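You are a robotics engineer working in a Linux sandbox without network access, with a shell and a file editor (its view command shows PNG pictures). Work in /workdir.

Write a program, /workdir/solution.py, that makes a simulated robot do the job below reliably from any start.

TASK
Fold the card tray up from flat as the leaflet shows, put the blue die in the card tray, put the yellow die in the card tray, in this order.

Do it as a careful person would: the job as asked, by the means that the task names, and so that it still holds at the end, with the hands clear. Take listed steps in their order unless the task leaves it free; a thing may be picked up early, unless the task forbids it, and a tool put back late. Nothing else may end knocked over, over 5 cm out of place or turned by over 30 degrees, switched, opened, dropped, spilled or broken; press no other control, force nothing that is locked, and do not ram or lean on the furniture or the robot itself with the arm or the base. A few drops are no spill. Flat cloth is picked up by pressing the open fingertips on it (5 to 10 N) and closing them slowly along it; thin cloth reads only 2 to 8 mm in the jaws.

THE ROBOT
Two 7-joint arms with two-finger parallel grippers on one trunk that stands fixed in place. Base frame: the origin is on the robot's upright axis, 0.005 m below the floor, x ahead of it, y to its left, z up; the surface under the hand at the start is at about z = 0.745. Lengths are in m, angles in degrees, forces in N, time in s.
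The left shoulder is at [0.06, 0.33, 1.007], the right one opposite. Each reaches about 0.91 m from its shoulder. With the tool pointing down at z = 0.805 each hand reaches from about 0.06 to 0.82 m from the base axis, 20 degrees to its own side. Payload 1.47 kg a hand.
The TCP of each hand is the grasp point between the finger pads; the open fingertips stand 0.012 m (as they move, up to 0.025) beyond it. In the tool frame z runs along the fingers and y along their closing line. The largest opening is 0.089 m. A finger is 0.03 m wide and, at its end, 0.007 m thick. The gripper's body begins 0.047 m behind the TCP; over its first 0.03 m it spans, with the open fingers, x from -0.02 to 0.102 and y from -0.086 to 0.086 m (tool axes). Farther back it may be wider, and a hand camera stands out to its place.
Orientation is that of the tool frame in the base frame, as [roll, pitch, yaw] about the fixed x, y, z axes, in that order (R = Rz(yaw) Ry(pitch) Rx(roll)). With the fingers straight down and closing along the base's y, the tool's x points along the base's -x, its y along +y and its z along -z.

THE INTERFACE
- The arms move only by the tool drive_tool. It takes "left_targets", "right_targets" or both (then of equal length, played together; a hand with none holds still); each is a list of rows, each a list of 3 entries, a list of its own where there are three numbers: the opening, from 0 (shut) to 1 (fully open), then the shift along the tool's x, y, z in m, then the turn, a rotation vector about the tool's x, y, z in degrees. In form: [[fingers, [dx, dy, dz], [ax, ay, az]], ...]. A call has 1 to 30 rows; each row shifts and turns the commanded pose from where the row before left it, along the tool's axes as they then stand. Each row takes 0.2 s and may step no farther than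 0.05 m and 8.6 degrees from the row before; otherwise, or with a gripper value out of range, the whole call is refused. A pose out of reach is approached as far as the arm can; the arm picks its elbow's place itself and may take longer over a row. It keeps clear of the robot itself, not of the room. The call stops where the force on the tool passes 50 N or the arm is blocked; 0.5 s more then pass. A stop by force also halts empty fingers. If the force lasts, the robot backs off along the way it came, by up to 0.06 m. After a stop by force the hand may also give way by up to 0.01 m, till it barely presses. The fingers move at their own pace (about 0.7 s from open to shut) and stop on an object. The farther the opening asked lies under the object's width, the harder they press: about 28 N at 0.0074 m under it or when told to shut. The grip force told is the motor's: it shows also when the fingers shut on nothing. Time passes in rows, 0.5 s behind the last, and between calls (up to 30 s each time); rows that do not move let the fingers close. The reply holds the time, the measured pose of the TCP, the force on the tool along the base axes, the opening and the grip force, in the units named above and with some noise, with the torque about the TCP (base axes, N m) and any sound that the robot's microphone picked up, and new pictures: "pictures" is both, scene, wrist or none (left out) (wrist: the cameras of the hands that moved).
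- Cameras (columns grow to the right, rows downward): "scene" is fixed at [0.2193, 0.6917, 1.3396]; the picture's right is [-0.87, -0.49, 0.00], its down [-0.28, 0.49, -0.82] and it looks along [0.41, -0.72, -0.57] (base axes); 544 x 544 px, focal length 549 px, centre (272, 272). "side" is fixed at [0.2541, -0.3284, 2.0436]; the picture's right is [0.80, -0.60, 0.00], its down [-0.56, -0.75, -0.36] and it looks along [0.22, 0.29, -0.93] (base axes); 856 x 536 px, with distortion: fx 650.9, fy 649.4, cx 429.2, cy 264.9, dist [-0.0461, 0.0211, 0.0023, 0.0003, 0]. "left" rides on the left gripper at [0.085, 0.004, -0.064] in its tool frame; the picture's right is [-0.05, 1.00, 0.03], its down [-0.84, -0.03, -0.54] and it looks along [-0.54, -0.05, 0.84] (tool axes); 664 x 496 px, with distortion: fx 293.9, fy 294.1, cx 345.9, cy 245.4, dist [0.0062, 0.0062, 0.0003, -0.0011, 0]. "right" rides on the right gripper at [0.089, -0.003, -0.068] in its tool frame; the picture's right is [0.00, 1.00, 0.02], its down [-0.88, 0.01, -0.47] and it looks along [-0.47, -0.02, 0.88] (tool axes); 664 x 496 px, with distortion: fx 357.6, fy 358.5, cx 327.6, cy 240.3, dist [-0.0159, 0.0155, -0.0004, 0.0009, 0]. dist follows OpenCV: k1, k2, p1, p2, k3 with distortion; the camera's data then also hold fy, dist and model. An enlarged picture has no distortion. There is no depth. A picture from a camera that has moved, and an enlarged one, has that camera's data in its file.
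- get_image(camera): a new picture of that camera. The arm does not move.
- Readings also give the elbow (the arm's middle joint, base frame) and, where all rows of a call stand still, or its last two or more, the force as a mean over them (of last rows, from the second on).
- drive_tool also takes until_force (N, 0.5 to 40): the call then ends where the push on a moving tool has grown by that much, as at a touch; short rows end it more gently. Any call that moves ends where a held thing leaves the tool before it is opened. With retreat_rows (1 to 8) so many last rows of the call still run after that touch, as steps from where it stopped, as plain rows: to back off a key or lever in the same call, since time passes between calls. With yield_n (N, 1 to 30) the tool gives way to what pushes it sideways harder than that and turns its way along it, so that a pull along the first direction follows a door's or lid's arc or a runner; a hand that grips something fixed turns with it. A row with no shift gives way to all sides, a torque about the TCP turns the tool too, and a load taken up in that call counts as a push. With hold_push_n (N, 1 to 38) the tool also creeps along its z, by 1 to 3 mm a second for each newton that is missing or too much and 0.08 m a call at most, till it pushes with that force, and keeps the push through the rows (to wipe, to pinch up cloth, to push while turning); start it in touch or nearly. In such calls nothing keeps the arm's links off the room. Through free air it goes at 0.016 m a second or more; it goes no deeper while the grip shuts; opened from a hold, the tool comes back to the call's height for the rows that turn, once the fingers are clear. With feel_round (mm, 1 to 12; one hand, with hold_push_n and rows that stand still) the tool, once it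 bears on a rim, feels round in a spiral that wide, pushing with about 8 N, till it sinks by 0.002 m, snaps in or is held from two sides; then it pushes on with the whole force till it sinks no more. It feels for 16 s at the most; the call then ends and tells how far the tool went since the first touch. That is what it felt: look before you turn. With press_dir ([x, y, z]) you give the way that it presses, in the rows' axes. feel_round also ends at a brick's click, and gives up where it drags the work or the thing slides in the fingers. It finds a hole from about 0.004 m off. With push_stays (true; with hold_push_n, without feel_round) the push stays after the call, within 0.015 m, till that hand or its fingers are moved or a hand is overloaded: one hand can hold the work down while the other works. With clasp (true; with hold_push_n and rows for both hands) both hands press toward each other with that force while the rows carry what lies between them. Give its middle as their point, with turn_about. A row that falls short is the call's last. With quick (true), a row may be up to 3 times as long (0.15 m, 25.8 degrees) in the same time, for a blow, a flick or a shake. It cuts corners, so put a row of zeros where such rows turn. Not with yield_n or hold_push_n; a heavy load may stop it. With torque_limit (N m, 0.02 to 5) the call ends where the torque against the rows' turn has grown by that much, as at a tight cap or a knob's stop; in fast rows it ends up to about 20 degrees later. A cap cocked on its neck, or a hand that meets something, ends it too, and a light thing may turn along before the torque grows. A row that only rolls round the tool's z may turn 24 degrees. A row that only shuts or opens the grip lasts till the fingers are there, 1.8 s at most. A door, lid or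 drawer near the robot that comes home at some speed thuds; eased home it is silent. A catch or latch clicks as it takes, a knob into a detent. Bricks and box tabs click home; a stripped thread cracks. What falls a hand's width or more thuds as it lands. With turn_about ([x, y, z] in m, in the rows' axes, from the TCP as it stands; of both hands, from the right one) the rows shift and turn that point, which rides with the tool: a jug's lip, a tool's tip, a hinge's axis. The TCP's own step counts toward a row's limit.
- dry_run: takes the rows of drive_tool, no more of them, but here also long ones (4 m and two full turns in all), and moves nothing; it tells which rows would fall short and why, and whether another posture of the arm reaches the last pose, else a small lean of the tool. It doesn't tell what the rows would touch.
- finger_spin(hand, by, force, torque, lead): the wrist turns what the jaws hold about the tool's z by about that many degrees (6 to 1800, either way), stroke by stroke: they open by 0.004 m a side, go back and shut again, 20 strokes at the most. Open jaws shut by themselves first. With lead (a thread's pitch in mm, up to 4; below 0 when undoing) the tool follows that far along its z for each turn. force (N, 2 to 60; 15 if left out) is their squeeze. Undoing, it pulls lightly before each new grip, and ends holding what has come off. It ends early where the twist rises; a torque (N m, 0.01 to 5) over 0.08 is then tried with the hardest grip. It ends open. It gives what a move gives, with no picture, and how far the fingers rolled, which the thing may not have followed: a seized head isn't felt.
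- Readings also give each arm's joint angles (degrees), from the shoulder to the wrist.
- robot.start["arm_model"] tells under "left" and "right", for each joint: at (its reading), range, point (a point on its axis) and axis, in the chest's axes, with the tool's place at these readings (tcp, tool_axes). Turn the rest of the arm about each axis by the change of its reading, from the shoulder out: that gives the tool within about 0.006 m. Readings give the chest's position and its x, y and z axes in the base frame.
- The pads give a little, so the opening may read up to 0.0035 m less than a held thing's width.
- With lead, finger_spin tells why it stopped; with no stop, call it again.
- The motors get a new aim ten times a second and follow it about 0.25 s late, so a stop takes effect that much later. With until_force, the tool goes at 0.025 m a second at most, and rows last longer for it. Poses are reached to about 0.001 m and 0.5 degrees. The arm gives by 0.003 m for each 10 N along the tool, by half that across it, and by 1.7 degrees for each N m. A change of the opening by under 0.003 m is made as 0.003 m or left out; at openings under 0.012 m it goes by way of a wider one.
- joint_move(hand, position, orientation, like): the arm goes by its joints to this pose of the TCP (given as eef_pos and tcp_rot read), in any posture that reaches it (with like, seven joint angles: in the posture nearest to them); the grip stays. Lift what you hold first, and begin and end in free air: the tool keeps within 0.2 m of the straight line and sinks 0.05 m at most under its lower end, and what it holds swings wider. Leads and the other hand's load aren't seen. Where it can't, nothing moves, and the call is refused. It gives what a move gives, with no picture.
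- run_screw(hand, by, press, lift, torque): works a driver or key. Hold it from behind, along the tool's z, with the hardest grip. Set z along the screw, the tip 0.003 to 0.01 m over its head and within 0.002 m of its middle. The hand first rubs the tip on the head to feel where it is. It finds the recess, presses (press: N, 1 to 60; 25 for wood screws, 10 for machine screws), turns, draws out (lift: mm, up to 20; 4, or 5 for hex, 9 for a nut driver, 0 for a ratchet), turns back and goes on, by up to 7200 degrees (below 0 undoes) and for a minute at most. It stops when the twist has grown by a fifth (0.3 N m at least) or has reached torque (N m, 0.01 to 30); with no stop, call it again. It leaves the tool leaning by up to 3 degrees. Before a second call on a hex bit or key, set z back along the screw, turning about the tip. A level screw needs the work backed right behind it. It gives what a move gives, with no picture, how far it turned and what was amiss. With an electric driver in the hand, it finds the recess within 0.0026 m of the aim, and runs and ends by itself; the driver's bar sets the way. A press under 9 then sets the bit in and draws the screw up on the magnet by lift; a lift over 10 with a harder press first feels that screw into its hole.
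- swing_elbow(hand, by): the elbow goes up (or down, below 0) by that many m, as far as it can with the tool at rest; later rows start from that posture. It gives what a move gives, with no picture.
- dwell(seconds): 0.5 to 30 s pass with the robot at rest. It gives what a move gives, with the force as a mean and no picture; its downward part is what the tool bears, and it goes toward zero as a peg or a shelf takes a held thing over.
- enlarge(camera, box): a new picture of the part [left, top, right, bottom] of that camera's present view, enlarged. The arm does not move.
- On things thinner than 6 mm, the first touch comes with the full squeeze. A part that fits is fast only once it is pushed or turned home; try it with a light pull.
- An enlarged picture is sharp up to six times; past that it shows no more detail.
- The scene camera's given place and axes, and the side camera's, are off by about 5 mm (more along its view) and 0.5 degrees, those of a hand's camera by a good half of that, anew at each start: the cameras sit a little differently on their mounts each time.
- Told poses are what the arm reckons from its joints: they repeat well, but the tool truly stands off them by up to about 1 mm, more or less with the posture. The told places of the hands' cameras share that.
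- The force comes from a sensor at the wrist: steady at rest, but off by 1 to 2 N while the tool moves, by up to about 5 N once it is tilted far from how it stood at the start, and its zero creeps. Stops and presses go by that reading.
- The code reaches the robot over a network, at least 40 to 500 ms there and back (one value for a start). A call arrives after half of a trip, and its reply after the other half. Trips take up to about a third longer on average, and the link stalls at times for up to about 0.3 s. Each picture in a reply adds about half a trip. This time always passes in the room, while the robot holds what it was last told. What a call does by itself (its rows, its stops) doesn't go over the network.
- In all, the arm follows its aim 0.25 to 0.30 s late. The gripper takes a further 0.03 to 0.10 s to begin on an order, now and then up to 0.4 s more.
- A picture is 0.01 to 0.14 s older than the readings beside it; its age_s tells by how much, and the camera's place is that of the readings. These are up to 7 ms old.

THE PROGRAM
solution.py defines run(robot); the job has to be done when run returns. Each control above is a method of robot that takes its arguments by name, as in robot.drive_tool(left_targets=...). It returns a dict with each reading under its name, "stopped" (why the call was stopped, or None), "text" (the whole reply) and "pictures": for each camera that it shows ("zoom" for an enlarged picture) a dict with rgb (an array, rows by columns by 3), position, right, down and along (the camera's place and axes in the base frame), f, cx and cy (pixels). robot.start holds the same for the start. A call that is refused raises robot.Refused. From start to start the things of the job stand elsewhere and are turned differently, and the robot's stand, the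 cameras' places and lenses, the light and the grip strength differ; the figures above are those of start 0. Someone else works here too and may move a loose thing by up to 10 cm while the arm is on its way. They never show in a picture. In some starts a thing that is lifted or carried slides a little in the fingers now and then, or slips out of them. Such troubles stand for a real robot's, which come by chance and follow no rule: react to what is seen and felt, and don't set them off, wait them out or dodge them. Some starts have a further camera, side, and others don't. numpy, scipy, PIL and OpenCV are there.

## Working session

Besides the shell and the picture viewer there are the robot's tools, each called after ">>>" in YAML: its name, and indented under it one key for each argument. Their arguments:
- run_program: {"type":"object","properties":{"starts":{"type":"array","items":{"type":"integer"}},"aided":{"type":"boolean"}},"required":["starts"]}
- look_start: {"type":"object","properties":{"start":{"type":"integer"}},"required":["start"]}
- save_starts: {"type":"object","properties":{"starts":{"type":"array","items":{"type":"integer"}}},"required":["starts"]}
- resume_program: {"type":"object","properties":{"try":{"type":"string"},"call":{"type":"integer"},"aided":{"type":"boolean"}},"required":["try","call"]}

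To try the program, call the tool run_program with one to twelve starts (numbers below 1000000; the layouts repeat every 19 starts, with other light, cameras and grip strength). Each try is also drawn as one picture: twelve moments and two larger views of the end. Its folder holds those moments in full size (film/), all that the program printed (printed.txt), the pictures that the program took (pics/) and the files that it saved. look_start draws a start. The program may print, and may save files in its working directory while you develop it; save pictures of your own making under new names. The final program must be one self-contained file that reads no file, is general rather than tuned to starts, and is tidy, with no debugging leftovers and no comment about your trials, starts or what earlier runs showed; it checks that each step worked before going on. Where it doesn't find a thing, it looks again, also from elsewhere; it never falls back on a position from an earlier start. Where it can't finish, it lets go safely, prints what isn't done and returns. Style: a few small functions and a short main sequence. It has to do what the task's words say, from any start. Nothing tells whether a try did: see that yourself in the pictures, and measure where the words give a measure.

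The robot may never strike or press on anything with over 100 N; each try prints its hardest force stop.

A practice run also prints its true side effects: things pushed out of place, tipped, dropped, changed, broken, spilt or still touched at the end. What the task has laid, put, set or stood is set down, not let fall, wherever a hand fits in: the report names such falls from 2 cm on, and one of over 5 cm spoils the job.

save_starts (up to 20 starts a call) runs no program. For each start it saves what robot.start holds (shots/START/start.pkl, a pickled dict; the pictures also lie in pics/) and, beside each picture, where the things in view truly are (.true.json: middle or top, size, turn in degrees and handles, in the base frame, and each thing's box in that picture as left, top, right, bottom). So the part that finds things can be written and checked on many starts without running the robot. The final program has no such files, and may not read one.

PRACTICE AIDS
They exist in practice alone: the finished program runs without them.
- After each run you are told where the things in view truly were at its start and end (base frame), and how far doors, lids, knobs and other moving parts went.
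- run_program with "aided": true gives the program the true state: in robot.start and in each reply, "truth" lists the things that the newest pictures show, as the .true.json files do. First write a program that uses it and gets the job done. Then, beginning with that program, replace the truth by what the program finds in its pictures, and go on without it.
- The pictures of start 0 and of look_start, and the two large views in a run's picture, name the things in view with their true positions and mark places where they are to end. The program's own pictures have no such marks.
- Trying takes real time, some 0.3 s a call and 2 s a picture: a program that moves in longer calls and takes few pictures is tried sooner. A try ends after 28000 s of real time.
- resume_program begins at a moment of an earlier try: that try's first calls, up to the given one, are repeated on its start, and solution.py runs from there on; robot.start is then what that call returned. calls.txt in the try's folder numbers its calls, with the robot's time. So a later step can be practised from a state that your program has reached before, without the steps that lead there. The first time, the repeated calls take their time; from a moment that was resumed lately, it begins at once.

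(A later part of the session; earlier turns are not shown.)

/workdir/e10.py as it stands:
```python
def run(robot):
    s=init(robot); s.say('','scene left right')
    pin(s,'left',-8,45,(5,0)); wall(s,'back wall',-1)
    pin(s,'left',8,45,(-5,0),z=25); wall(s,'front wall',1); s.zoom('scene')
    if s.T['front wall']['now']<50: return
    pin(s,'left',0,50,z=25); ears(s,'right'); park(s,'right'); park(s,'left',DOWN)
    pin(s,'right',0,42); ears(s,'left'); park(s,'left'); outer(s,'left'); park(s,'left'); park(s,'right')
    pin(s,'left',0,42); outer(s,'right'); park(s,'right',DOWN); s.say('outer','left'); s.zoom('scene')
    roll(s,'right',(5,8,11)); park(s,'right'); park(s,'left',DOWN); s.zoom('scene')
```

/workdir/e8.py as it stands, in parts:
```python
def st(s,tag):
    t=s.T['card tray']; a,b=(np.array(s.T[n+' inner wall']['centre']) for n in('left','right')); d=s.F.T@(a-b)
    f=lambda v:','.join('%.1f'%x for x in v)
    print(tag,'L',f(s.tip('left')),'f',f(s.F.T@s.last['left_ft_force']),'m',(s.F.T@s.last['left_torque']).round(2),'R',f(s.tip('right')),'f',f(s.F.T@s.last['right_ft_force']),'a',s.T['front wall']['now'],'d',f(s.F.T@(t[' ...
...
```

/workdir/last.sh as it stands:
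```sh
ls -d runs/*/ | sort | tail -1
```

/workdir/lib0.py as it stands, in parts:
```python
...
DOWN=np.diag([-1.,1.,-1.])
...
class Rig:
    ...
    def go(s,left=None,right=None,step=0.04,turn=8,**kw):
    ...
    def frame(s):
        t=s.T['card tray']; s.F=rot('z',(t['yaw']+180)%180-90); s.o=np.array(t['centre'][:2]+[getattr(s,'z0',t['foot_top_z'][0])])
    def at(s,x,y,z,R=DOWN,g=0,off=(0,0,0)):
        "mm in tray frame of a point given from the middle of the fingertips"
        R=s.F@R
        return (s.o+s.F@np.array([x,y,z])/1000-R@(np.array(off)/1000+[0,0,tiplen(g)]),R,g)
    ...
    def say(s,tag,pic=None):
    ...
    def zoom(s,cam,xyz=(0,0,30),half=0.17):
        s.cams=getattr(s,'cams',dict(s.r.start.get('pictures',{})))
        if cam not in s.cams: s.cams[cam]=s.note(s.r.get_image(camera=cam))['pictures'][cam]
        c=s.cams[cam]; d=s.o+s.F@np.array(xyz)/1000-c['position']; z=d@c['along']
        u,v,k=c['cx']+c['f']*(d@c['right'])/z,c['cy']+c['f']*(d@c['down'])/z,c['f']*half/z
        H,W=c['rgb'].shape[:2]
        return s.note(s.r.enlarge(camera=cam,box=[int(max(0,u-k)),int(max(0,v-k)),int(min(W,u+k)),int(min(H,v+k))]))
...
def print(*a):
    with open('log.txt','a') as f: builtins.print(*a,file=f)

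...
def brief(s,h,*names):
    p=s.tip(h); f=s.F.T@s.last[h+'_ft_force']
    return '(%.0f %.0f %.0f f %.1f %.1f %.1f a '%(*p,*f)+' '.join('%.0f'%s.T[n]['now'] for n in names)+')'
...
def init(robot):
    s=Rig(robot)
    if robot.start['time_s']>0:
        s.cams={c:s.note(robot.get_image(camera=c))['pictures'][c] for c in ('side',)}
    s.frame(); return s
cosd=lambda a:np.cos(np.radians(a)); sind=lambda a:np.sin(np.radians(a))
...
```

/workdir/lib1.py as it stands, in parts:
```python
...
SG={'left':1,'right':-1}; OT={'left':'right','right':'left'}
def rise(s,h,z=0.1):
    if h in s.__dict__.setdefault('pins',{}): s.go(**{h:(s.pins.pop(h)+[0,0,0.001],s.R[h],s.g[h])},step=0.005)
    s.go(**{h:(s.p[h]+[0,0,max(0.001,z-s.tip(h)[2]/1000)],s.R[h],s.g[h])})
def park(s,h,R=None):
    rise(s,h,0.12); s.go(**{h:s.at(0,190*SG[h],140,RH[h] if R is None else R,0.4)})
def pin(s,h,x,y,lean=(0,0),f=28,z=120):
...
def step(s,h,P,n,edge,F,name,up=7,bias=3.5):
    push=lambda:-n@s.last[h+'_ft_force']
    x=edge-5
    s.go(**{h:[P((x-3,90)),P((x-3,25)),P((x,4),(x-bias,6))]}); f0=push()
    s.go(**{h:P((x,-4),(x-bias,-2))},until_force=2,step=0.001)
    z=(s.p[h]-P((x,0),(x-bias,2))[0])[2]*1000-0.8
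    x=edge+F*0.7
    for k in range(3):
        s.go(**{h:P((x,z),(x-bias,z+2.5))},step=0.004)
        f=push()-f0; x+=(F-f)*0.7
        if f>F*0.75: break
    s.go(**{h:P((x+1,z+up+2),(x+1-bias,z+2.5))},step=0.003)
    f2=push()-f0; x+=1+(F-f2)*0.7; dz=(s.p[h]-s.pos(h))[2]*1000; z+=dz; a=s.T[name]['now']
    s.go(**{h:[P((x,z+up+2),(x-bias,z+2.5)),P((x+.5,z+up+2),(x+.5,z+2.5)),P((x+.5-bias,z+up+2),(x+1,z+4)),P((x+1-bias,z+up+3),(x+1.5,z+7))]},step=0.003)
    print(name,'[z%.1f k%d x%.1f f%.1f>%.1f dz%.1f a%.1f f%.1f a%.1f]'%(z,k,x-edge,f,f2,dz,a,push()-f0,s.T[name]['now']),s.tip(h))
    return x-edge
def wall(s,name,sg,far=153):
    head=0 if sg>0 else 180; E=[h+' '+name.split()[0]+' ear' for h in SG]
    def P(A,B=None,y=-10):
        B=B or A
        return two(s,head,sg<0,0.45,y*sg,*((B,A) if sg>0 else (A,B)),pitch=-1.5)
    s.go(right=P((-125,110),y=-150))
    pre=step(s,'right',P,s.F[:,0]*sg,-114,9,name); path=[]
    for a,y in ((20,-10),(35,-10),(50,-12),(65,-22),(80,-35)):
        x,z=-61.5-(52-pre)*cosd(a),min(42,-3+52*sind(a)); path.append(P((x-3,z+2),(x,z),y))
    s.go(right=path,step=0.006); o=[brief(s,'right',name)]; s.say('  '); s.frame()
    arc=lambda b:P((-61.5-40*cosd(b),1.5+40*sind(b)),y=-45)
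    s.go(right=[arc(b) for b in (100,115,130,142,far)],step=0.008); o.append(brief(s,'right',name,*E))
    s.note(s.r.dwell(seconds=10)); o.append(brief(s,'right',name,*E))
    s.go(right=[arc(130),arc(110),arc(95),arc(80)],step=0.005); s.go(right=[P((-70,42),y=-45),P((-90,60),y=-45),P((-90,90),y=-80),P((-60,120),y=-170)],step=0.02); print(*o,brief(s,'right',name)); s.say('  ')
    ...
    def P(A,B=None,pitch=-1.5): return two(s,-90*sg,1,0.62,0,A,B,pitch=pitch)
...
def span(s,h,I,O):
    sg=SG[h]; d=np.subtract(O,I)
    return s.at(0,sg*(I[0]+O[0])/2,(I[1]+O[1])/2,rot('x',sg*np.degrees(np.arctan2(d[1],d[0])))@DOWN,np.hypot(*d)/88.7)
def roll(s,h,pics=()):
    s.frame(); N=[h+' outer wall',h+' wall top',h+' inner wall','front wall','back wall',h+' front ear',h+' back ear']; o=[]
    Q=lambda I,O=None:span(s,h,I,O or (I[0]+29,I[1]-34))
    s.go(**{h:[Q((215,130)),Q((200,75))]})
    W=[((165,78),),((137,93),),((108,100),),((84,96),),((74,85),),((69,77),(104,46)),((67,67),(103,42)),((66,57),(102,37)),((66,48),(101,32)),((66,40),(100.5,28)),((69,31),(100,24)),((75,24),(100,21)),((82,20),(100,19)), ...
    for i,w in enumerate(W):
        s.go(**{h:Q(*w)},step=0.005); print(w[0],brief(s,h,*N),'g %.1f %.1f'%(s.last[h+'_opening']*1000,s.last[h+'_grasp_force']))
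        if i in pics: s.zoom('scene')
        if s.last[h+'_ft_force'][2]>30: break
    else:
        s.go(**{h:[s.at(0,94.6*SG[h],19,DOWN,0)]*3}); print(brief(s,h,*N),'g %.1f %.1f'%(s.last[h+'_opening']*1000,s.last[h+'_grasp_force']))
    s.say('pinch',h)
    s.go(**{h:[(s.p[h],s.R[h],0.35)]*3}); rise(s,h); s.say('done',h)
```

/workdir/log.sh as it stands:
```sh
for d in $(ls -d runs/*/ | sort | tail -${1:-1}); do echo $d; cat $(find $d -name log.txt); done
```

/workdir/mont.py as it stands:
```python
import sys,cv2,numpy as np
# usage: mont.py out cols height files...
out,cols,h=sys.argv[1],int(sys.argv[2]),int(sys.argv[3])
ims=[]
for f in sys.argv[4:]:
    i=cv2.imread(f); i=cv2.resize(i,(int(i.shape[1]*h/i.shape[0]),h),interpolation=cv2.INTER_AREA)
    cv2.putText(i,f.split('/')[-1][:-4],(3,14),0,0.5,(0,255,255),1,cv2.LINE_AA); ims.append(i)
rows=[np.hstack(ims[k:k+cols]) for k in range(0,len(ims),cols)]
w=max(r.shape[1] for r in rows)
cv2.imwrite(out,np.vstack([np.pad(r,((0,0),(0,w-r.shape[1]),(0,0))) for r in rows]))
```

View /tmp/m.png

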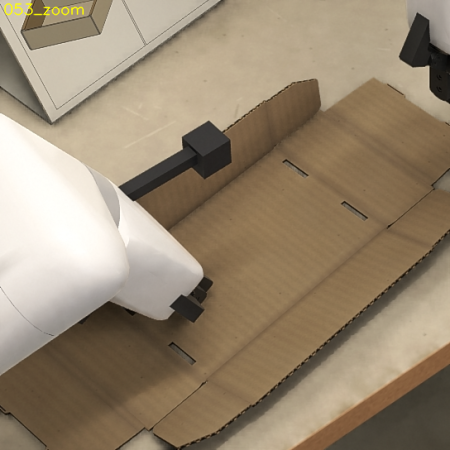

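```bash
cd /workdir && sed -n 14,24p runs/021_start3/calls.txt | tr '\n' ';'; cat runs/021_start3/log.txt | cut -c1-200 | grep '^   |L\|^pin'; python - <<'EOF'
t=open('/workdir/lib1.py').read()
t=t.replace("def P(A,B=None,y=-10):","y0=35 if sg>0 else -10\n    def P(A,B=None,y=y0):")
t=t.replace("((20,-10),(35,-10),(50,-12),(65,-22),(80,-35))","((20,y0),(35,y0),(50,y0),(65,y0/2-15),(75,-35))")
t=t.replace("x,z=-61.5-(52-pre)*cosd(a),min(42,-3+52*sind(a))","x,z=-61.5-52*cosd(a)+pre,min(38,-3+52*sind(a))")
t=t.replace("    return x-edge\n","    return x-edge+1.5+np.clip((F-push()+f0)*0.7,0,3)\n")
open('/workdir/lib1.py','w').write(t)
t=open('/workdir/e10.py').read().replace("    pin(s,'left',-8,45,(5,0)); wall(s,'back wall',-1)\n","")
open('/workdir/e11.py','w').write(t)
EOF
cat lib0.py lib1.py e11.py > solution.py
```

```text
14 18.3 s drive_tool;15 19.6 s drive_tool;16 20.9 s drive_tool;17 22.4 s drive_tool;18 25.9 s drive_tool;19 28.9 s drive_tool;20 39.5 s dwell;21 42.8 s drive_tool;22 46.5 s drive_tool;23 47.4 s drive_tool;24 48.3 s drive_tool;pin [-3.3  6.3] [0.6 0.1] [-4.4  0.1 28.7] [-7.3 44.6 10.5] [0. 0. 2.]
   |L -8.8,44.8,10.6 f -5.6,0.7,28.0 |R 89.0,-34.8,44.9 f 4.5,2.3,-0.2 |FB 0 73 l:e 0 0 w 0 0 0 r:e 0 0 w 0 0 0 | -4,-1,2 -90.0 0 gap -8 t 26
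   |L -6.0,45.5,10.6 f -5.1,0.2,27.6 |R 78.5,-170.2,120.8 f -0.1,0.2,-0.3 |FB 0 84 l:e 0 -1 w 0 0 0 r:e 0 -1 w 0 0 0 | 1,0,2 -90.0 0 gap 6 t 46
pin [-8.5  3.3] [-1.3 -1.2] [ 3.7 -1.2 17. ] [ 6.8 48.6 10.5] [ 1. -1.  2.]
   |L 7.3,49.5,10.1 f 2.5,-0.1,26.9 |R -87.0,-37.5,42.9 f -0.1,-0.1,-0.5 |FB 20 84 l:e 0 -1 w 0 0 0 r:e 0 -1 w 0 0 0 | 10,-1,2 -85.0 0 gap 35 t 69
   |L 1.6,50.5,10.1 f 1.1,1.0,29.3 |R -78.0,-171.2,120.9 f 0.2,-0.2,-0.8 |FB 20 84 l:e 0 -1 w 0 0 0 r:e 0 -1 w 0 0 0 | -1,0,2 -85.0 0 gap 4 t 89
```

```bash
cd /workdir && python - <<'EOF'
t=open('/workdir/lib1.py').read()
t=t.replace("    s.go(right=path,step=0.006); o=","    st(s,'B')\n    for w in path: s.go(right=w,step=0.006); st(s,'arc')\n    o=")
t=t.replace("    f2=push()-f0;","    if F>5: st(s,'A')\n    f2=push()-f0;")
e=open('/workdir/e8.py').read()
t+=e[:e.index('def run')]
open('/workdir/lib1.py','w').write(t)
EOF
cat lib0.py lib1.py e11.py > solution.py
```

```text
(no output)
```

>>> resume_program:
  try: "runs/021_start3"
  call: 22
  aided: true

```text
start 3: the program ran to its end; ended at 313 s after 145 calls; force stops 0; side effects: none; picture: runs/022_start3/film.png
truly, at the start (base frame, m): card tray middle [0.494, 0.032, 0.738], turned -88.0 degrees; blue die middle [0.572, 0.286, 0.749], turned 62.0 degrees; card tray inside top [0.498, 0.032, 0.739], turned -88.0 degrees; yellow die middle [0.551, -0.357, 0.747], turned -157.0 degrees; card tray left inner wall middle [0.488, 0.216, 0.738], turned to 0.0 degrees (shut 90.0, open 0.0); card tray left wall top middle [0.489, 0.187, 0.738], turned to 0.0 degrees (shut 90.0, open 0.0); card tray left outer wall middle [0.49, 0.157, 0.738], turned to 0.0 degrees (shut 90.0, open 0.0); card tray left front ear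 middle [0.403, 0.151, 0.738], turned to 0.0 degrees (shut 90.0, open 0.0); card tray left back ear middle [0.577, 0.157, 0.738], turned to 0.0 degrees (shut 90.0, open 0.0); card tray right inner wall middle [0.5, -0.152, 0.738], turned to 0.0 degrees (shut 90.0, open 0.0); card tray right front ear middle [0.412, -0.093, 0.738], turned to 0.0 degrees (shut 90.0, open 0.0); card tray right wall top middle [0.499, -0.123, 0.738], turned to 0.0 degrees (shut 90.0, open 0.0); card tray right outer wall middle [0.498, -0.093, 0.738], turned to 0.0 degrees (shut 90.0, open 0.0); card tray right back ear middle [0.585, -0.087, 0.738], turned to 0.0 degrees (shut 90.0, open 0.0); card tray front wall middle [0.406, 0.029, 0.738], turned to 0.0 degrees (shut 90.0, open 0.0); card tray back wall middle [0.582, 0.035, 0.738], turned to 0.0 degrees (shut 90.0, open 0.0)
truly, at the end (base frame, m): card tray middle [0.486, 0.032, 0.738], turned -89.0 degrees; blue die middle [0.572, 0.286, 0.749], turned 62.0 degrees; card tray inside top [0.49, 0.033, 0.739], turned -89.0 degrees; yellow die middle [0.551, -0.357, 0.747], turned -157.0 degrees; card tray left inner wall middle [0.483, 0.184, 0.805], turned to 1.4 degrees (shut 90.0, open 0.0); card tray left wall top middle [0.484, 0.168, 0.78], turned to 9.6 degrees (shut 90.0, open 0.0); card tray right wall top middle [0.488, -0.063, 0.792], turned to 71.1 degrees (shut 90.0, open 0.0); card tray left outer wall middle [0.484, 0.149, 0.758], turned to 47.8 degrees (shut 90.0, open 0.0); card tray left front ear middle [0.447, 0.129, 0.766], turned to 84.9 degrees (shut 90.0, open 0.0); card tray left back ear middle [0.522, 0.13, 0.766], turned to 85.2 degrees (shut 90.0, open 0.0); card tray right outer wall middle [0.488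, -0.066, 0.764], turned to 89.8 degrees (shut 90.0, open 0.0); card tray right inner wall middle [0.488, -0.059, 0.767], turned to 107.7 degrees (shut 90.0, open 0.0); card tray right back ear middle [0.525, -0.062, 0.766], turned to 89.5 degrees (shut 90.0, open 0.0); card tray right front ear middle [0.451, -0.063, 0.766], turned to 89.5 degrees (shut 90.0, open 0.0); card tray front wall middle [0.422, 0.031, 0.764], turned to 84.0 degrees (shut 90.0, open 0.0); card tray back wall middle [0.55, 0.034, 0.764], turned to 83.9 degrees (shut 90.0, open 0.0)
truly, parts that move: card tray left inner wall turns from 90 (shut) to 0 (open) degrees: 0 at the start, 0 to 14.2 on the way, 1.4 at the end; card tray left wall top turns from 90 (shut) to 0 (open) degrees: 0 at the start, 0 to 25.3 on the way, 9.6 at the end; card tray left outer wall turns from 90 (shut) to 0 (open) degrees: 0 at the start, 0 to 90.1 on the way, 47.8 at the end; card tray left front ear turns from 90 (shut) to 0 (open) degrees: 0 at the start, -27.9 to 146.1 on the way, 84.9 at the end; card tray left back ear turns from 90 (shut) to 0 (open) degrees: 0 at the start, -15 to 146.2 on the way, 85.2 at the end; card tray right inner wall turns from 90 (shut) to 0 (open) degrees: 0 at the start, 0 to 109.4 on the way, 107.7 at the end; card tray right front ear turns from 90 (shut) to 0 (open) degrees: 0 at the start, -27.9 to 147.7 on the way, 89.5 at the end; card tray right wall top turns from 90 (shut) to 0 (open) degrees: 0 at the start, 0 to 84.4 on the way, 71.1 at the end
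```

```bash
cd /workdir && sh log.sh | grep -v '^   |L\|^(.* -*22[23] '; python mont.py /tmp/m.png 3 450 $(ls $(sh last.sh)pics/*zoom.png)
```

```text
runs/022_start3/
 |L -7.2,45.2,10.7 f -5.1,0.2,27.6 |R 77.7,-170.0,120.8 f -0.1,0.2,-0.3 |FB 0 84 l:e 0 -1 w 0 0 0 r:e 0 -1 w 0 0 0 | 0,0,2 -90.0 0 gap 999 t 46
pin [-9.  4.] [-2.1 -1.5] [ 5.6 -1.  15.7] [ 7.9 48.6 10.7] [1. 0. 2.]
A L 6.7,48.5,10.6 f 2.6,2.0,27.3 m [ 0.03  0.   -0.03] R -129.3,36.8,4.3 f -7.5,0.4,-0.8 a 6.8 d 0.0,-1.0,2.0 -0.5 0
front wall [z1.1 k0 x9.4 f7.8>7.2 dz1.5 a6.8 f8.8 a10.1] [-128.2   32.7    5.7]
B L 7.2,48.4,10.6 f 4.0,0.5,26.6 m [-0.02 -0.06  0.06] R -128.2,32.7,5.7 f -9.1,-1.2,-2.5 a 10.1 d 2.0,-1.0,2.0 0.3 0
arc L 7.5,48.5,10.6 f 2.8,1.3,29.4 m [ 0.01 -0.07  0.12] R -125.7,32.2,11.4 f -12.4,-2.8,-2.5 a 17.0 d 3.0,-1.0,2.0 0.6 0
arc L 7.6,48.5,10.6 f 3.3,1.0,28.7 m [-0.01 -0.09  0.08] R -119.0,32.6,25.9 f -13.1,-4.3,2.1 a 34.5 d 3.0,-1.0,2.0 0.6 0
arc L 7.5,48.5,10.6 f 3.3,1.1,28.9 m [ 0.   -0.07  0.06] R -105.7,33.4,39.1 f -9.2,-3.4,4.5 a 55.2 d 3.0,-1.0,2.0 0.6 0
arc L 7.5,48.5,10.6 f 2.9,1.1,29.1 m [ 0.   -0.09  0.06] R -93.2,4.3,39.8 f -4.5,2.8,0.3 a 70.5 d 3.0,-1.0,2.0 0.8 0
arc L 7.5,48.4,10.6 f 3.1,1.0,28.9 m [ 0.01 -0.08  0.05] R -83.7,-34.7,40.2 f -3.9,2.4,0.2 a 81.1 d 3.0,-1.0,2.0 0.8 0
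(-84 -35 40 f -3.9 2.4 0.2 a 81) (-46 -43 27 f -11.2 -1.8 12.6 a 142 -13 -13) (-44 -43 24 f -7.3 -0.3 7.7 a 146 -28 -28) (-78 -170 122 f 0.1 0.3 -0.7 a 87)
pin [-7.3  4.5] [-2.   0.2] [-0.9  0.  28.9] [-0.1 49.8 10.4] [ 1. -0.  2.]
right front ear (-66 -134 13 f -1.4 0.1 -1.0 a 21 90) (-32 -106 14 f -0.0 -1.8 -0.3 a 107 92) (-29 -77 13 f 0.9 -0.7 0.2 a 148 85) (-29 -77 13 f 0.6 -0.7 -0.6 a 148 85) (-46 -117 91 f 0.3 0.1 -0.4 a 87 84)
right back ear (64 -135 14 f 1.7 -0.1 -1.0 a 23 90) (30 -106 13 f 0.4 -1.7 -0.1 a 104 92) (27 -77 13 f -0.3 -0.3 -0.1 a 144 83) (27 -78 13 f 0.1 -0.3 -0.2 a 143 81) (43 -118 91 f 0.3 -0.1 -0.6 a 83 81)
pin [-7.5 -5.8] [-2.3 -0.6] [-0.6  0.  29.6] [  0.2 -42.   10.2] [2. 1. 2.]
left front ear (-65 134 11 f -1.1 0.5 0.4 a 22 91) (-31 105 12 f -0.1 0.9 0.7 a 104 92) (-29 77 12 f 0.7 0.5 0.1 a 146 86) (-29 77 12 f 1.0 -0.0 0.4 a 146 86) (-45 116 90 f 0.4 -0.0 -0.1 a 85 83)
left back ear (66 134 12 f 1.4 0.2 1.3 a 20 90) (32 105 12 f -0.2 1.0 1.9 a 105 90) (29 77 11 f -0.6 0.1 0.3 a 146 82) (29 77 11 f -0.6 0.2 0.5 a 146 82) (45 117 89 f 0.3 -0.0 0.1 a 85 79)
left outer wall [z1.0 k0 x3.8 f3.0>5.0 dz0.8 a3.6 f4.8 a4.7] [  0.8 227.   11.1]
pin [-6.6  6.3] [-1.2 -1.2] [-1.2 -1.2 28.1] [ 0.7 41.5 10.5] [0. 0. 2.]
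right outer wall [z-2.3 k2 x6.9 f3.7>4.7 dz-0.1 a2.3 f5.7 a2.3] [  -2.  -228.     6.7]
outer |L 0.5,42.1,10.4 f -1.0,-0.6,28.1 |R 1.7,-189.1,139.5 f -0.2,-0.5,-0.9 |FB 83 79 l:e 85 85 w 48 10 1 r:e 87 83 w 48 10 1 | 0,1,2 -89.0 0 gap 142 t 269
(165, 78) (1 -180 61 f -0.1 -0.9 0.0 a 48 11 2 83 79 87 83) g 44.9 0.0
(137, 93) (1 -150 75 f -0.1 -0.6 -1.1 a 64 13 3 83 79 87 83) g 44.4 0.0
(108, 100) (1 -122 82 f -0.3 -0.9 -1.0 a 80 13 3 83 79 88 87) g 44.4 0.1
(84, 96) (1 -98 78 f -0.0 -1.5 -0.9 a 90 18 6 83 79 90 91) g 44.4 0.1
(74, 85) (1 -88 68 f -0.1 -1.7 1.5 a 91 30 13 83 79 95 93) g 44.9 0.5
(69, 77) (1 -86 61 f 0.9 -1.2 1.7 a 91 43 12 83 79 97 94) g 48.0 1.0
(67, 67) (1 -84 55 f -0.9 0.0 2.0 a 90 60 12 83 80 91 95) g 44.9 1.4
(66, 57) (1 -83 48 f -0.8 -0.1 2.6 a 90 74 15 83 81 90 96) g 42.0 1.4
(66, 48) (1 -82 42 f -1.3 -0.7 4.4 a 91 74 30 84 82 92 98) g 38.9 1.6
(66, 40) (1 -83 34 f 0.2 -0.2 3.1 a 91 75 46 83 82 96 96) g 36.0 1.2
(69, 31) (1 -84 28 f 0.1 -0.1 2.3 a 91 77 60 83 83 92 94) g 31.9 1.1
(75, 24) (1 -87 23 f 0.2 -1.2 3.2 a 90 81 71 84 84 92 93) g 25.6 2.4
(82, 20) (1 -92 20 f 2.1 -1.9 0.6 a 89 84 81 84 84 89 89) g 18.4 7.6
(87, 19) (2 -92 21 f 2.5 0.3 1.8 a 89 80 87 84 84 89 89) g 17.5 13.0
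(2 -96 21 f 1.5 -3.9 5.3 a 90 71 109 84 84 90 90) g 9.2 28.4
pinch |L 0.7,41.0,10.4 f -1.2,-0.3,27.0 |R 1.6,-95.7,20.8 f 1.5,-3.9,5.3 |FB 84 84 l:e 85 85 w 48 10 1 r:e 90 90 w 90 71 109 | 0,0,2 -89.0 0 gap 34 t 299
done |L 0.6,41.2,10.6 f -1.1,-0.2,26.7 |R -0.4,-94.8,97.1 f 0.1,-0.1,-1.1 |FB 84 84 l:e 85 85 w 48 10 1 r:e 90 90 w 90 71 108 | 0,0,2 -89.0 0 gap 31 t 302
```

View /tmp/m.png

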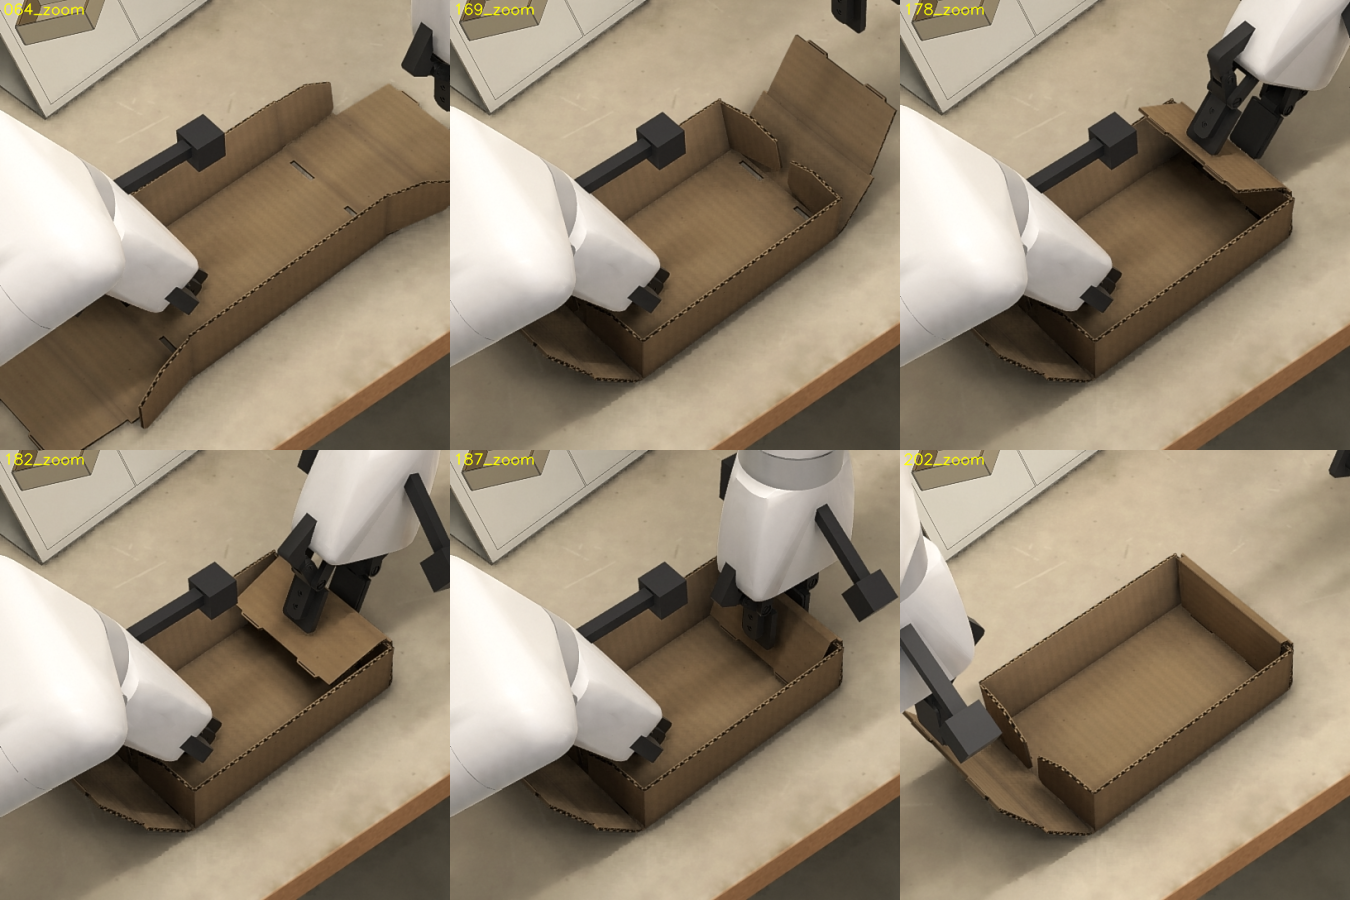

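```bash
cd /workdir
tail -3 runs/022_start3/calls.txt; cat > e12.py <<'EOF'
def seat(s,h):
    s.frame(); y=95*SG[h]; N=[h+' outer wall',h+' wall top',h+' inner wall','front wall','back wall']
    s.go(**{h:[s.at(0,y,100,DOWN,0.03),s.at(0,y,64,DOWN,0.03)]})
    s.go(**{h:s.at(0,y,45,DOWN,0.03)},until_force=3,step=0.002); o=[brief(s,h,*N)]
    for k in range(5):
        r=s.go(**{h:(s.p[h]-[0,0,0.003],s.R[h],0.03)},step=0.002); o.append(brief(s,h,*N))
    print(r['text'][-900:])
    rise(s,h); print(*o,brief(s,h,*N),sep='\n') if 0 else print(*o,brief(s,h,*N))
def run(robot):
    s=init(robot); s.say('','scene left right')
    pin(s,'right',0,32); roll(s,'left'); s.say('','right'); seat(s,'left'); s.say('','right'); park(s,'left'); rise(s,'right'); seat(s,'right'); park(s,'right'); s.say('end'); s.zoom('scene')
EOF
cat lib0.py lib1.py e12.py > solution.py
```

```text
165 309.1 s drive_tool
166 312.2 s drive_tool
167 312.4 s enlarge
```

>>> resume_program:
  try: "runs/022_start3"
  call: 166
  aided: true

```text
start 3: the program ran to its end; ended at 390 s after 60 calls; force stops 0; side effects: none; picture: runs/023_start3/film.png
truly, at the start (base frame, m): card tray middle [0.494, 0.032, 0.738], turned -88.0 degrees; blue die middle [0.572, 0.286, 0.749], turned 62.0 degrees; card tray inside top [0.498, 0.032, 0.739], turned -88.0 degrees; yellow die middle [0.551, -0.357, 0.747], turned -157.0 degrees; card tray left inner wall middle [0.488, 0.216, 0.738], turned to 0.0 degrees (shut 90.0, open 0.0); card tray left wall top middle [0.489, 0.187, 0.738], turned to 0.0 degrees (shut 90.0, open 0.0); card tray left outer wall middle [0.49, 0.157, 0.738], turned to 0.0 degrees (shut 90.0, open 0.0); card tray left front ear middle [0.403, 0.151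, 0.738], turned to 0.0 degrees (shut 90.0, open 0.0); card tray left back ear middle [0.577, 0.157, 0.738], turned to 0.0 degrees (shut 90.0, open 0.0); card tray right inner wall middle [0.5, -0.152, 0.738], turned to 0.0 degrees (shut 90.0, open 0.0); card tray right front ear middle [0.412, -0.093, 0.738], turned to 0.0 degrees (shut 90.0, open 0.0); card tray right wall top middle [0.499, -0.123, 0.738], turned to 0.0 degrees (shut 90.0, open 0.0); card tray right outer wall middle [0.498, -0.093, 0.738], turned to 0.0 degrees (shut 90.0, open 0.0); card tray right back ear middle [0.585, -0.087, 0.738], turned to 0.0 degrees (shut 90.0, open 0.0); card tray front wall middle [0.406, 0.029, 0.738], turned to 0.0 degrees (shut 90.0, open 0.0); card tray back wall middle [0.582, 0.035, 0.738], turned to 0.0 degrees (shut 90.0, open 0.0)
truly, at the end (base frame, m): card tray middle [0.485, 0.029, 0.738], turned -89.0 degrees; blue die middle [0.572, 0.286, 0.749], turned 62.0 degrees; card tray inside top [0.489, 0.029, 0.739], turned -89.0 degrees; yellow die middle [0.551, -0.357, 0.747], turned -157.0 degrees; card tray left inner wall middle [0.483, 0.149, 0.799], turned to 35.1 degrees (shut 90.0, open 0.0); card tray left wall top middle [0.483, 0.167, 0.776], turned to 56.8 degrees (shut 90.0, open 0.0); card tray right wall top middle [0.486, -0.066, 0.791], turned to 90.3 degrees (shut 90.0, open 0.0); card tray left outer wall middle [0.483, 0.148, 0.755], turned to 41.4 degrees (shut 90.0, open 0.0); card tray right outer wall middle [0.487, -0.069, 0.764], turned to 89.4 degrees (shut 90.0, open 0.0); card tray right inner wall middle [0.486, -0.062, 0.765], turned to 89.0 degrees (shut 90.0, open 0.0); card tray right back ear middle [0.522, -0.065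, 0.764], turned to 89.5 degrees (shut 90.0, open 0.0); card tray right front ear middle [0.451, -0.066, 0.764], turned to 89.5 degrees (shut 90.0, open 0.0); card tray left back ear middle [0.519, 0.127, 0.764], turned to 85.2 degrees (shut 90.0, open 0.0); card tray left front ear middle [0.448, 0.126, 0.764], turned to 84.9 degrees (shut 90.0, open 0.0); card tray back wall middle [0.547, 0.03, 0.764], turned to 87.9 degrees (shut 90.0, open 0.0); card tray front wall middle [0.423, 0.028, 0.764], turned to 88.0 degrees (shut 90.0, open 0.0)
truly, parts that move: card tray left inner wall turns from 90 (shut) to 0 (open) degrees: 0 at the start, 0 to 62.9 on the way, 35.1 at the end; card tray left wall top turns from 90 (shut) to 0 (open) degrees: 0 at the start, 0 to 98.3 on the way, 56.8 at the end; card tray left outer wall turns from 90 (shut) to 0 (open) degrees: 0 at the start, 0 to 90.5 on the way, 41.4 at the end; card tray left front ear turns from 90 (shut) to 0 (open) degrees: 0 at the start, -27.9 to 146.1 on the way, 84.9 at the end; card tray left back ear turns from 90 (shut) to 0 (open) degrees: 0 at the start, -1.1 to 146.2 on the way, 85.2 at the end; card tray right inner wall turns from 90 (shut) to 0 (open) degrees: 0 at the start, 0 to 109.4 on the way, 89 at the end; card tray right front ear turns from 90 (shut) to 0 (open) degrees: 0 at the start, -27.9 to 147.7 on the way, 89.5 at the end; card tray right wall top turns from 90 (shut) to 0 (open) degrees: 0 at the start, 0 to 91.3 on the way, 90.3 at the end
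```

```bash
cd /workdir && sh log.sh; python mont.py /tmp/m.png 3 400 $(ls $(sh last.sh)pics/*.png | tail -5)
```

```text
runs/023_start3/
 |L -1.5,192.3,128.7 f -0.0,-0.4,0.0 |R 2.2,-190.5,139.7 f -0.1,-0.1,-0.6 |FB 84 84 l:e 85 85 w 48 10 1 r:e 90 90 w 90 71 108 | 0,0,2 -89.0 0 gap 999 t 312
pin [-6.5 -7.5] [0.1 1.5] [ 0.1  1.5 27.6] [  1.2 -31.4  10.3] [1. 1. 2.]
(165, 78) (-0 180 61 f 1.3 1.1 1.3 a 48 10 2 84 84 85 85) g 44.9 0.2
(137, 93) (-1 151 75 f 0.6 0.3 0.1 a 64 12 3 84 84 85 85) g 44.9 0.0
(108, 100) (-0 123 82 f 0.2 0.5 0.3 a 81 12 3 84 84 88 88) g 44.9 0.0
(84, 96) (-0 99 78 f 0.2 1.0 0.1 a 90 18 6 84 84 90 90) g 44.9 0.1
(74, 85) (-0 88 69 f 0.3 0.7 3.5 a 90 30 12 84 84 90 90) g 45.1 1.6
(69, 77) (0 86 62 f 0.7 0.3 3.4 a 90 44 13 84 84 90 90) g 45.1 1.2
(67, 67) (-0 85 55 f 1.7 -0.5 3.1 a 90 60 12 84 84 90 90) g 45.1 0.9
(66, 57) (-0 84 47 f -0.7 -0.7 2.7 a 89 80 11 84 84 90 90) g 41.5 0.6
(66, 48) (0 83 41 f -0.7 0.1 3.8 a 89 89 16 84 84 91 91) g 38.9 1.0
(66, 40) (0 83 35 f 0.3 -0.1 4.0 a 90 94 25 85 85 91 91) g 36.0 0.7
(69, 31) (0 84 29 f 0.1 -0.1 4.3 a 89 98 38 86 86 90 90) g 31.2 1.7
(75, 24) (0 87 23 f 0.8 -0.4 2.4 a 89 98 54 86 86 90 90) g 25.2 2.0
(82, 20) (0 90 22 f 0.9 -1.7 7.0 a 89 98 62 86 86 89 89) g 20.8 9.4
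(87, 19) (0 90 23 f -0.2 -3.0 7.5 a 89 98 62 86 86 89 89) g 20.8 26.6
(0 90 23 f -0.6 -5.6 9.0 a 89 97 63 86 86 89 89) g 20.8 25.9
pinch |L 0.3,89.7,22.8 f -0.6,-5.6,9.0 |R -0.0,-32.4,10.3 f -0.7,0.7,28.3 |FB 86 86 l:e 89 89 w 89 97 63 r:e 90 90 w 90 71 108 | 0,0,2 -89.0 0 gap 27 t 349
done |L -0.2,95.1,94.6 f -0.2,-0.6,0.3 |R -0.0,-32.4,10.2 f -0.7,0.4,28.6 |FB 86 86 l:e 85 85 w 52 57 35 r:e 90 90 w 90 71 108 | 0,0,2 -89.0 0 gap 24 t 353
 |L -0.2,95.1,94.6 f -0.2,-0.6,0.3 |R -0.0,-32.4,10.2 f -0.7,0.4,28.6 |FB 86 86 l:e 85 85 w 52 57 35 r:e 90 90 w 90 71 108 | 0,0,2 -89.0 0 gap 999 t 353
time_s: 362.8
left_eef_pos: [0.4862, 0.1248, 0.8164]
left_tcp_rot: [-179.8, 0.2, -179.0]
left_ft_force: [-8.4, 2.9, 30.0]
left_torque: [0.19, 0.22, 0.05]
left_opening: 0.0
left_grasp_force: 5.4
left_joint angles: [138.0, -39.8, -107.6, 123.6, -48.8, 53.9, -119.5]
left_elbow: [0.2418, 0.4261, 1.222]
right_eef_pos: [0.4873, -0.0124, 0.7676]
right_tcp_rot: [178.5, -31.2, 91.7]
right_ft_force: [0.0, 1.1, 27.6]
right_still pressing with: 28
right_torque: [0.1, 0.09, -0.02]
right_opening: 0.0156
right_grasp_force: 3.0
right_joint angles: [-29.6, 48.5, 56.0, 126.8, -33.1, 15.0, -47.5]
right_elbow: [0.289, -0.41, 1.1792]
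left joints allow a turn about the tool's z of: [60.0, -310.0]
chest position: [-0.0011, 0.0002, 1.007]
chest axes: [[1.0, 0.0, 0.0011], [0.0, 1.0, 0.0], [-0.0011, 0.0, 1.0]]
(1 95 58 f -0.1 -1.0 1.1 a 32 77 48 86 86) (1 94 57 f -0.8 -0.6 5.5 a 33 77 48 86 86) (1 94 57 f -2.6 -0.7 11.8 a 33 77 48 86 86) (1 92 56 f -5.0 -0.6 16.2 a 34 77 48 86 86) (1 92 56 f -6.1 1.5 23.1 a 34 77 48 86 86) (1 92 56 f -8.3 3.0 30.0 a 35 77 48 86 86) (1 95 86 f -0.0 -0.3 0.2 a 41 57 35 86 86)
 |L 0.8,95.3,86.2 f -0.0,-0.3,0.2 |R -0.0,-32.5,10.2 f -0.6,0.4,28.6 |FB 86 86 l:e 85 85 w 41 57 35 r:e 90 90 w 90 71 108 | 0,0,2 -89.0 0 gap 29 t 365
   >> heard: click, click
time_s: 383.5
left_eef_pos: [0.4831, 0.2346, 0.8967]
left_tcp_rot: [-179.8, -30.1, -89.0]
left_ft_force: [0.4, -0.2, 0.1]
left_torque: [0.03, 0.04, -0.03]
left_opening: 0.036
left_grasp_force: 0.1
left_joint angles: [90.4, -37.1, -86.2, 135.8, -10.2, 44.3, -77.8]
left_elbow: [0.114, 0.504, 1.2429]
right_eef_pos: [0.4868, -0.0626, 0.8157]
right_tcp_rot: [179.6, 0.1, -178.7]
right_ft_force: [-6.8, -4.2, 24.6]
right_torque: [-0.14, 0.21, -0.02]
right_opening: 0.0
right_grasp_force: 22.0
right_joint angles: [-31.8, 47.7, 72.6, 116.3, -54.3, 59.8, -113.4]
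right_elbow: [0.2799, -0.407, 1.1929]
right joints allow a turn about the tool's z of: [320.0, -70.0]
chest position: [-0.0006, -0.0, 1.007]
chest axes: [[1.0, 0.0, 0.0006], [0.0, 1.0, 0.0], [-0.0006, 0.0, 1.0]]
(-0 -95 57 f 0.1 -0.1 -0.3 a 90 79 100 86 86) (-0 -95 56 f 0.4 0.4 3.3 a 90 80 99 86 86) (-0 -94 57 f -2.2 -0.2 8.2 a 90 80 99 88 88) (0 -93 57 f -2.3 -1.4 14.4 a 90 81 98 88 88) (0 -92 56 f -4.1 -3.3 19.9 a 90 87 93 88 88) (0 -92 56 f -6.9 -4.1 24.6 a 90 91 89 88 88) (-0 -95 87 f -0.3 0.2 -0.6 a 89 90 89 88 88)
end |L 2.2,192.6,139.5 f 0.4,0.2,0.1 |R -0.7,-189.7,140.0 f 0.1,0.2,-0.4 |FB 88 88 l:e 85 85 w 41 57 35 r:e 90 90 w 89 90 89 | -0,-1,2 -89.0 0 gap 43 t 390
```

View /tmp/m.png

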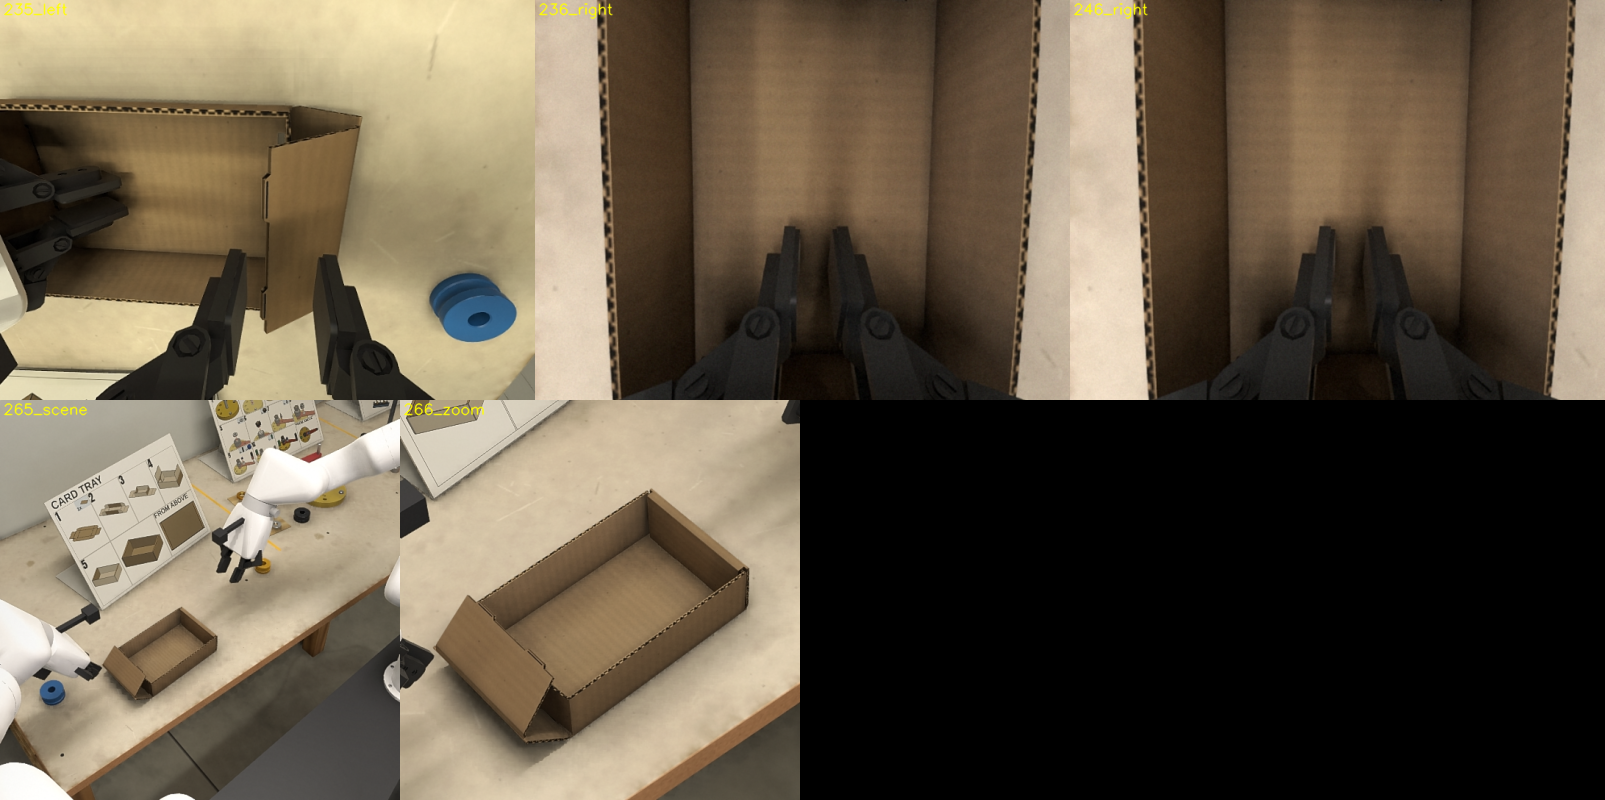

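```bash
cd /workdir
grep -n -B3 -A2 enlarge runs/022_start3/calls.txt | sed -n 8,14p
python - <<'EOF'
t=open('/workdir/lib1.py').read()
a=t.index('def roll'); b=t.index('def st(')
t=t[:a]+'''def roll(s,h,d=(0,0,0)):
    s.frame(); s.o=s.o+s.F@np.array(d)*[1,SG[h],1]/1000; N=[h+' outer wall',h+' wall top',h+' inner wall']; sg=SG[h]
    B=lambda:brief(s,h,*N)+'g%.1f/%.0f'%(s.last[h+'_opening']*1000,s.last[h+'_grasp_force'])
    Q=lambda I,O=None:span(s,h,I,O or (I[0]+29,I[1]-34))
    s.go(**{h:[Q((215,130)),Q((200,75))]})
    W=[((165,78),),((137,93),),((108,100),),((84,96),),((74,85),),((69,77),(104,46)),((67,67),(103,42)),((65,57),(102,37)),((63,47),(101,32))]
    s.go(**{h:[Q(*w) for w in W]},step=0.005); print(B(),brief(s,h,'front wall','back wall',h+' front ear',h+' back ear'))
    for W in ([((64,38),(100.5,28)),((68,29),(100,24)),((73,23),(100,21))],[((80,22),(100,22))],[((86,23.5),(100,23.5))]):
        s.go(**{h:[Q(*w) for w in W]},step=0.005); print(B())
    s.go(**{h:[s.at(0,94.6*sg,24.5,DOWN,0)]*3}); print('pinch',B())
    s.go(**{h:s.at(0,97*sg,22,DOWN,0)}); print(B())
    s.go(**{h:s.at(0,101*sg,21,DOWN,0.16)}); print(B())
    s.go(**{h:s.at(0,102*sg,16,DOWN,0.16)},step=0.002); print(B())
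    s.go(**{h:[s.at(0,95*sg,16,DOWN,0.16),s.at(0,95*sg,16,DOWN,0.35)]}); rise(s,h); print('off',B())
def seat(s,h):
    s.frame(); y=95*SG[h]; N=[h+' outer wall',h+' wall top',h+' inner wall','front wall','back wall']
    s.go(**{h:[s.at(0,y,100,DOWN,0.03),s.at(0,y,64,DOWN,0.03)]})
    s.go(**{h:s.at(0,y,45,DOWN,0.03)},until_force=3,step=0.002); o=[brief(s,h,*N)]
    for k in range(7):
        r=s.go(**{h:(s.p[h]-[0,0,0.003],s.R[h],0.03)},step=0.002)
        if 'click' in r['text']: break
    o.append(brief(s,h,*N)); rise(s,h); print(*o,brief(s,h,*N),r.get('heard'))
'''+t[b:]
open('/workdir/lib1.py','w').write(t)
EOF
cat > e13.py <<'EOF'
def run(robot):
    s=init(robot); s.say('','scene left right'); s.pins={'left':s.p['left']+[0,0,0.001]}
    roll(s,'right'); seat(s,'right'); park(s,'right'); park(s,'left',DOWN)
    pin(s,'right',0,32); roll(s,'left'); seat(s,'left'); park(s,'left'); park(s,'right'); s.say('end'); s.zoom('scene')
EOF
cat lib0.py lib1.py e13.py > solution.py
```

```text
134-134 266.2 s drive_tool
135-135 269.3 s drive_tool
136-136 269.5 s get_image
137:137 269.8 s enlarge
138-138 274.3 s drive_tool
139-139 276.6 s drive_tool
--
```

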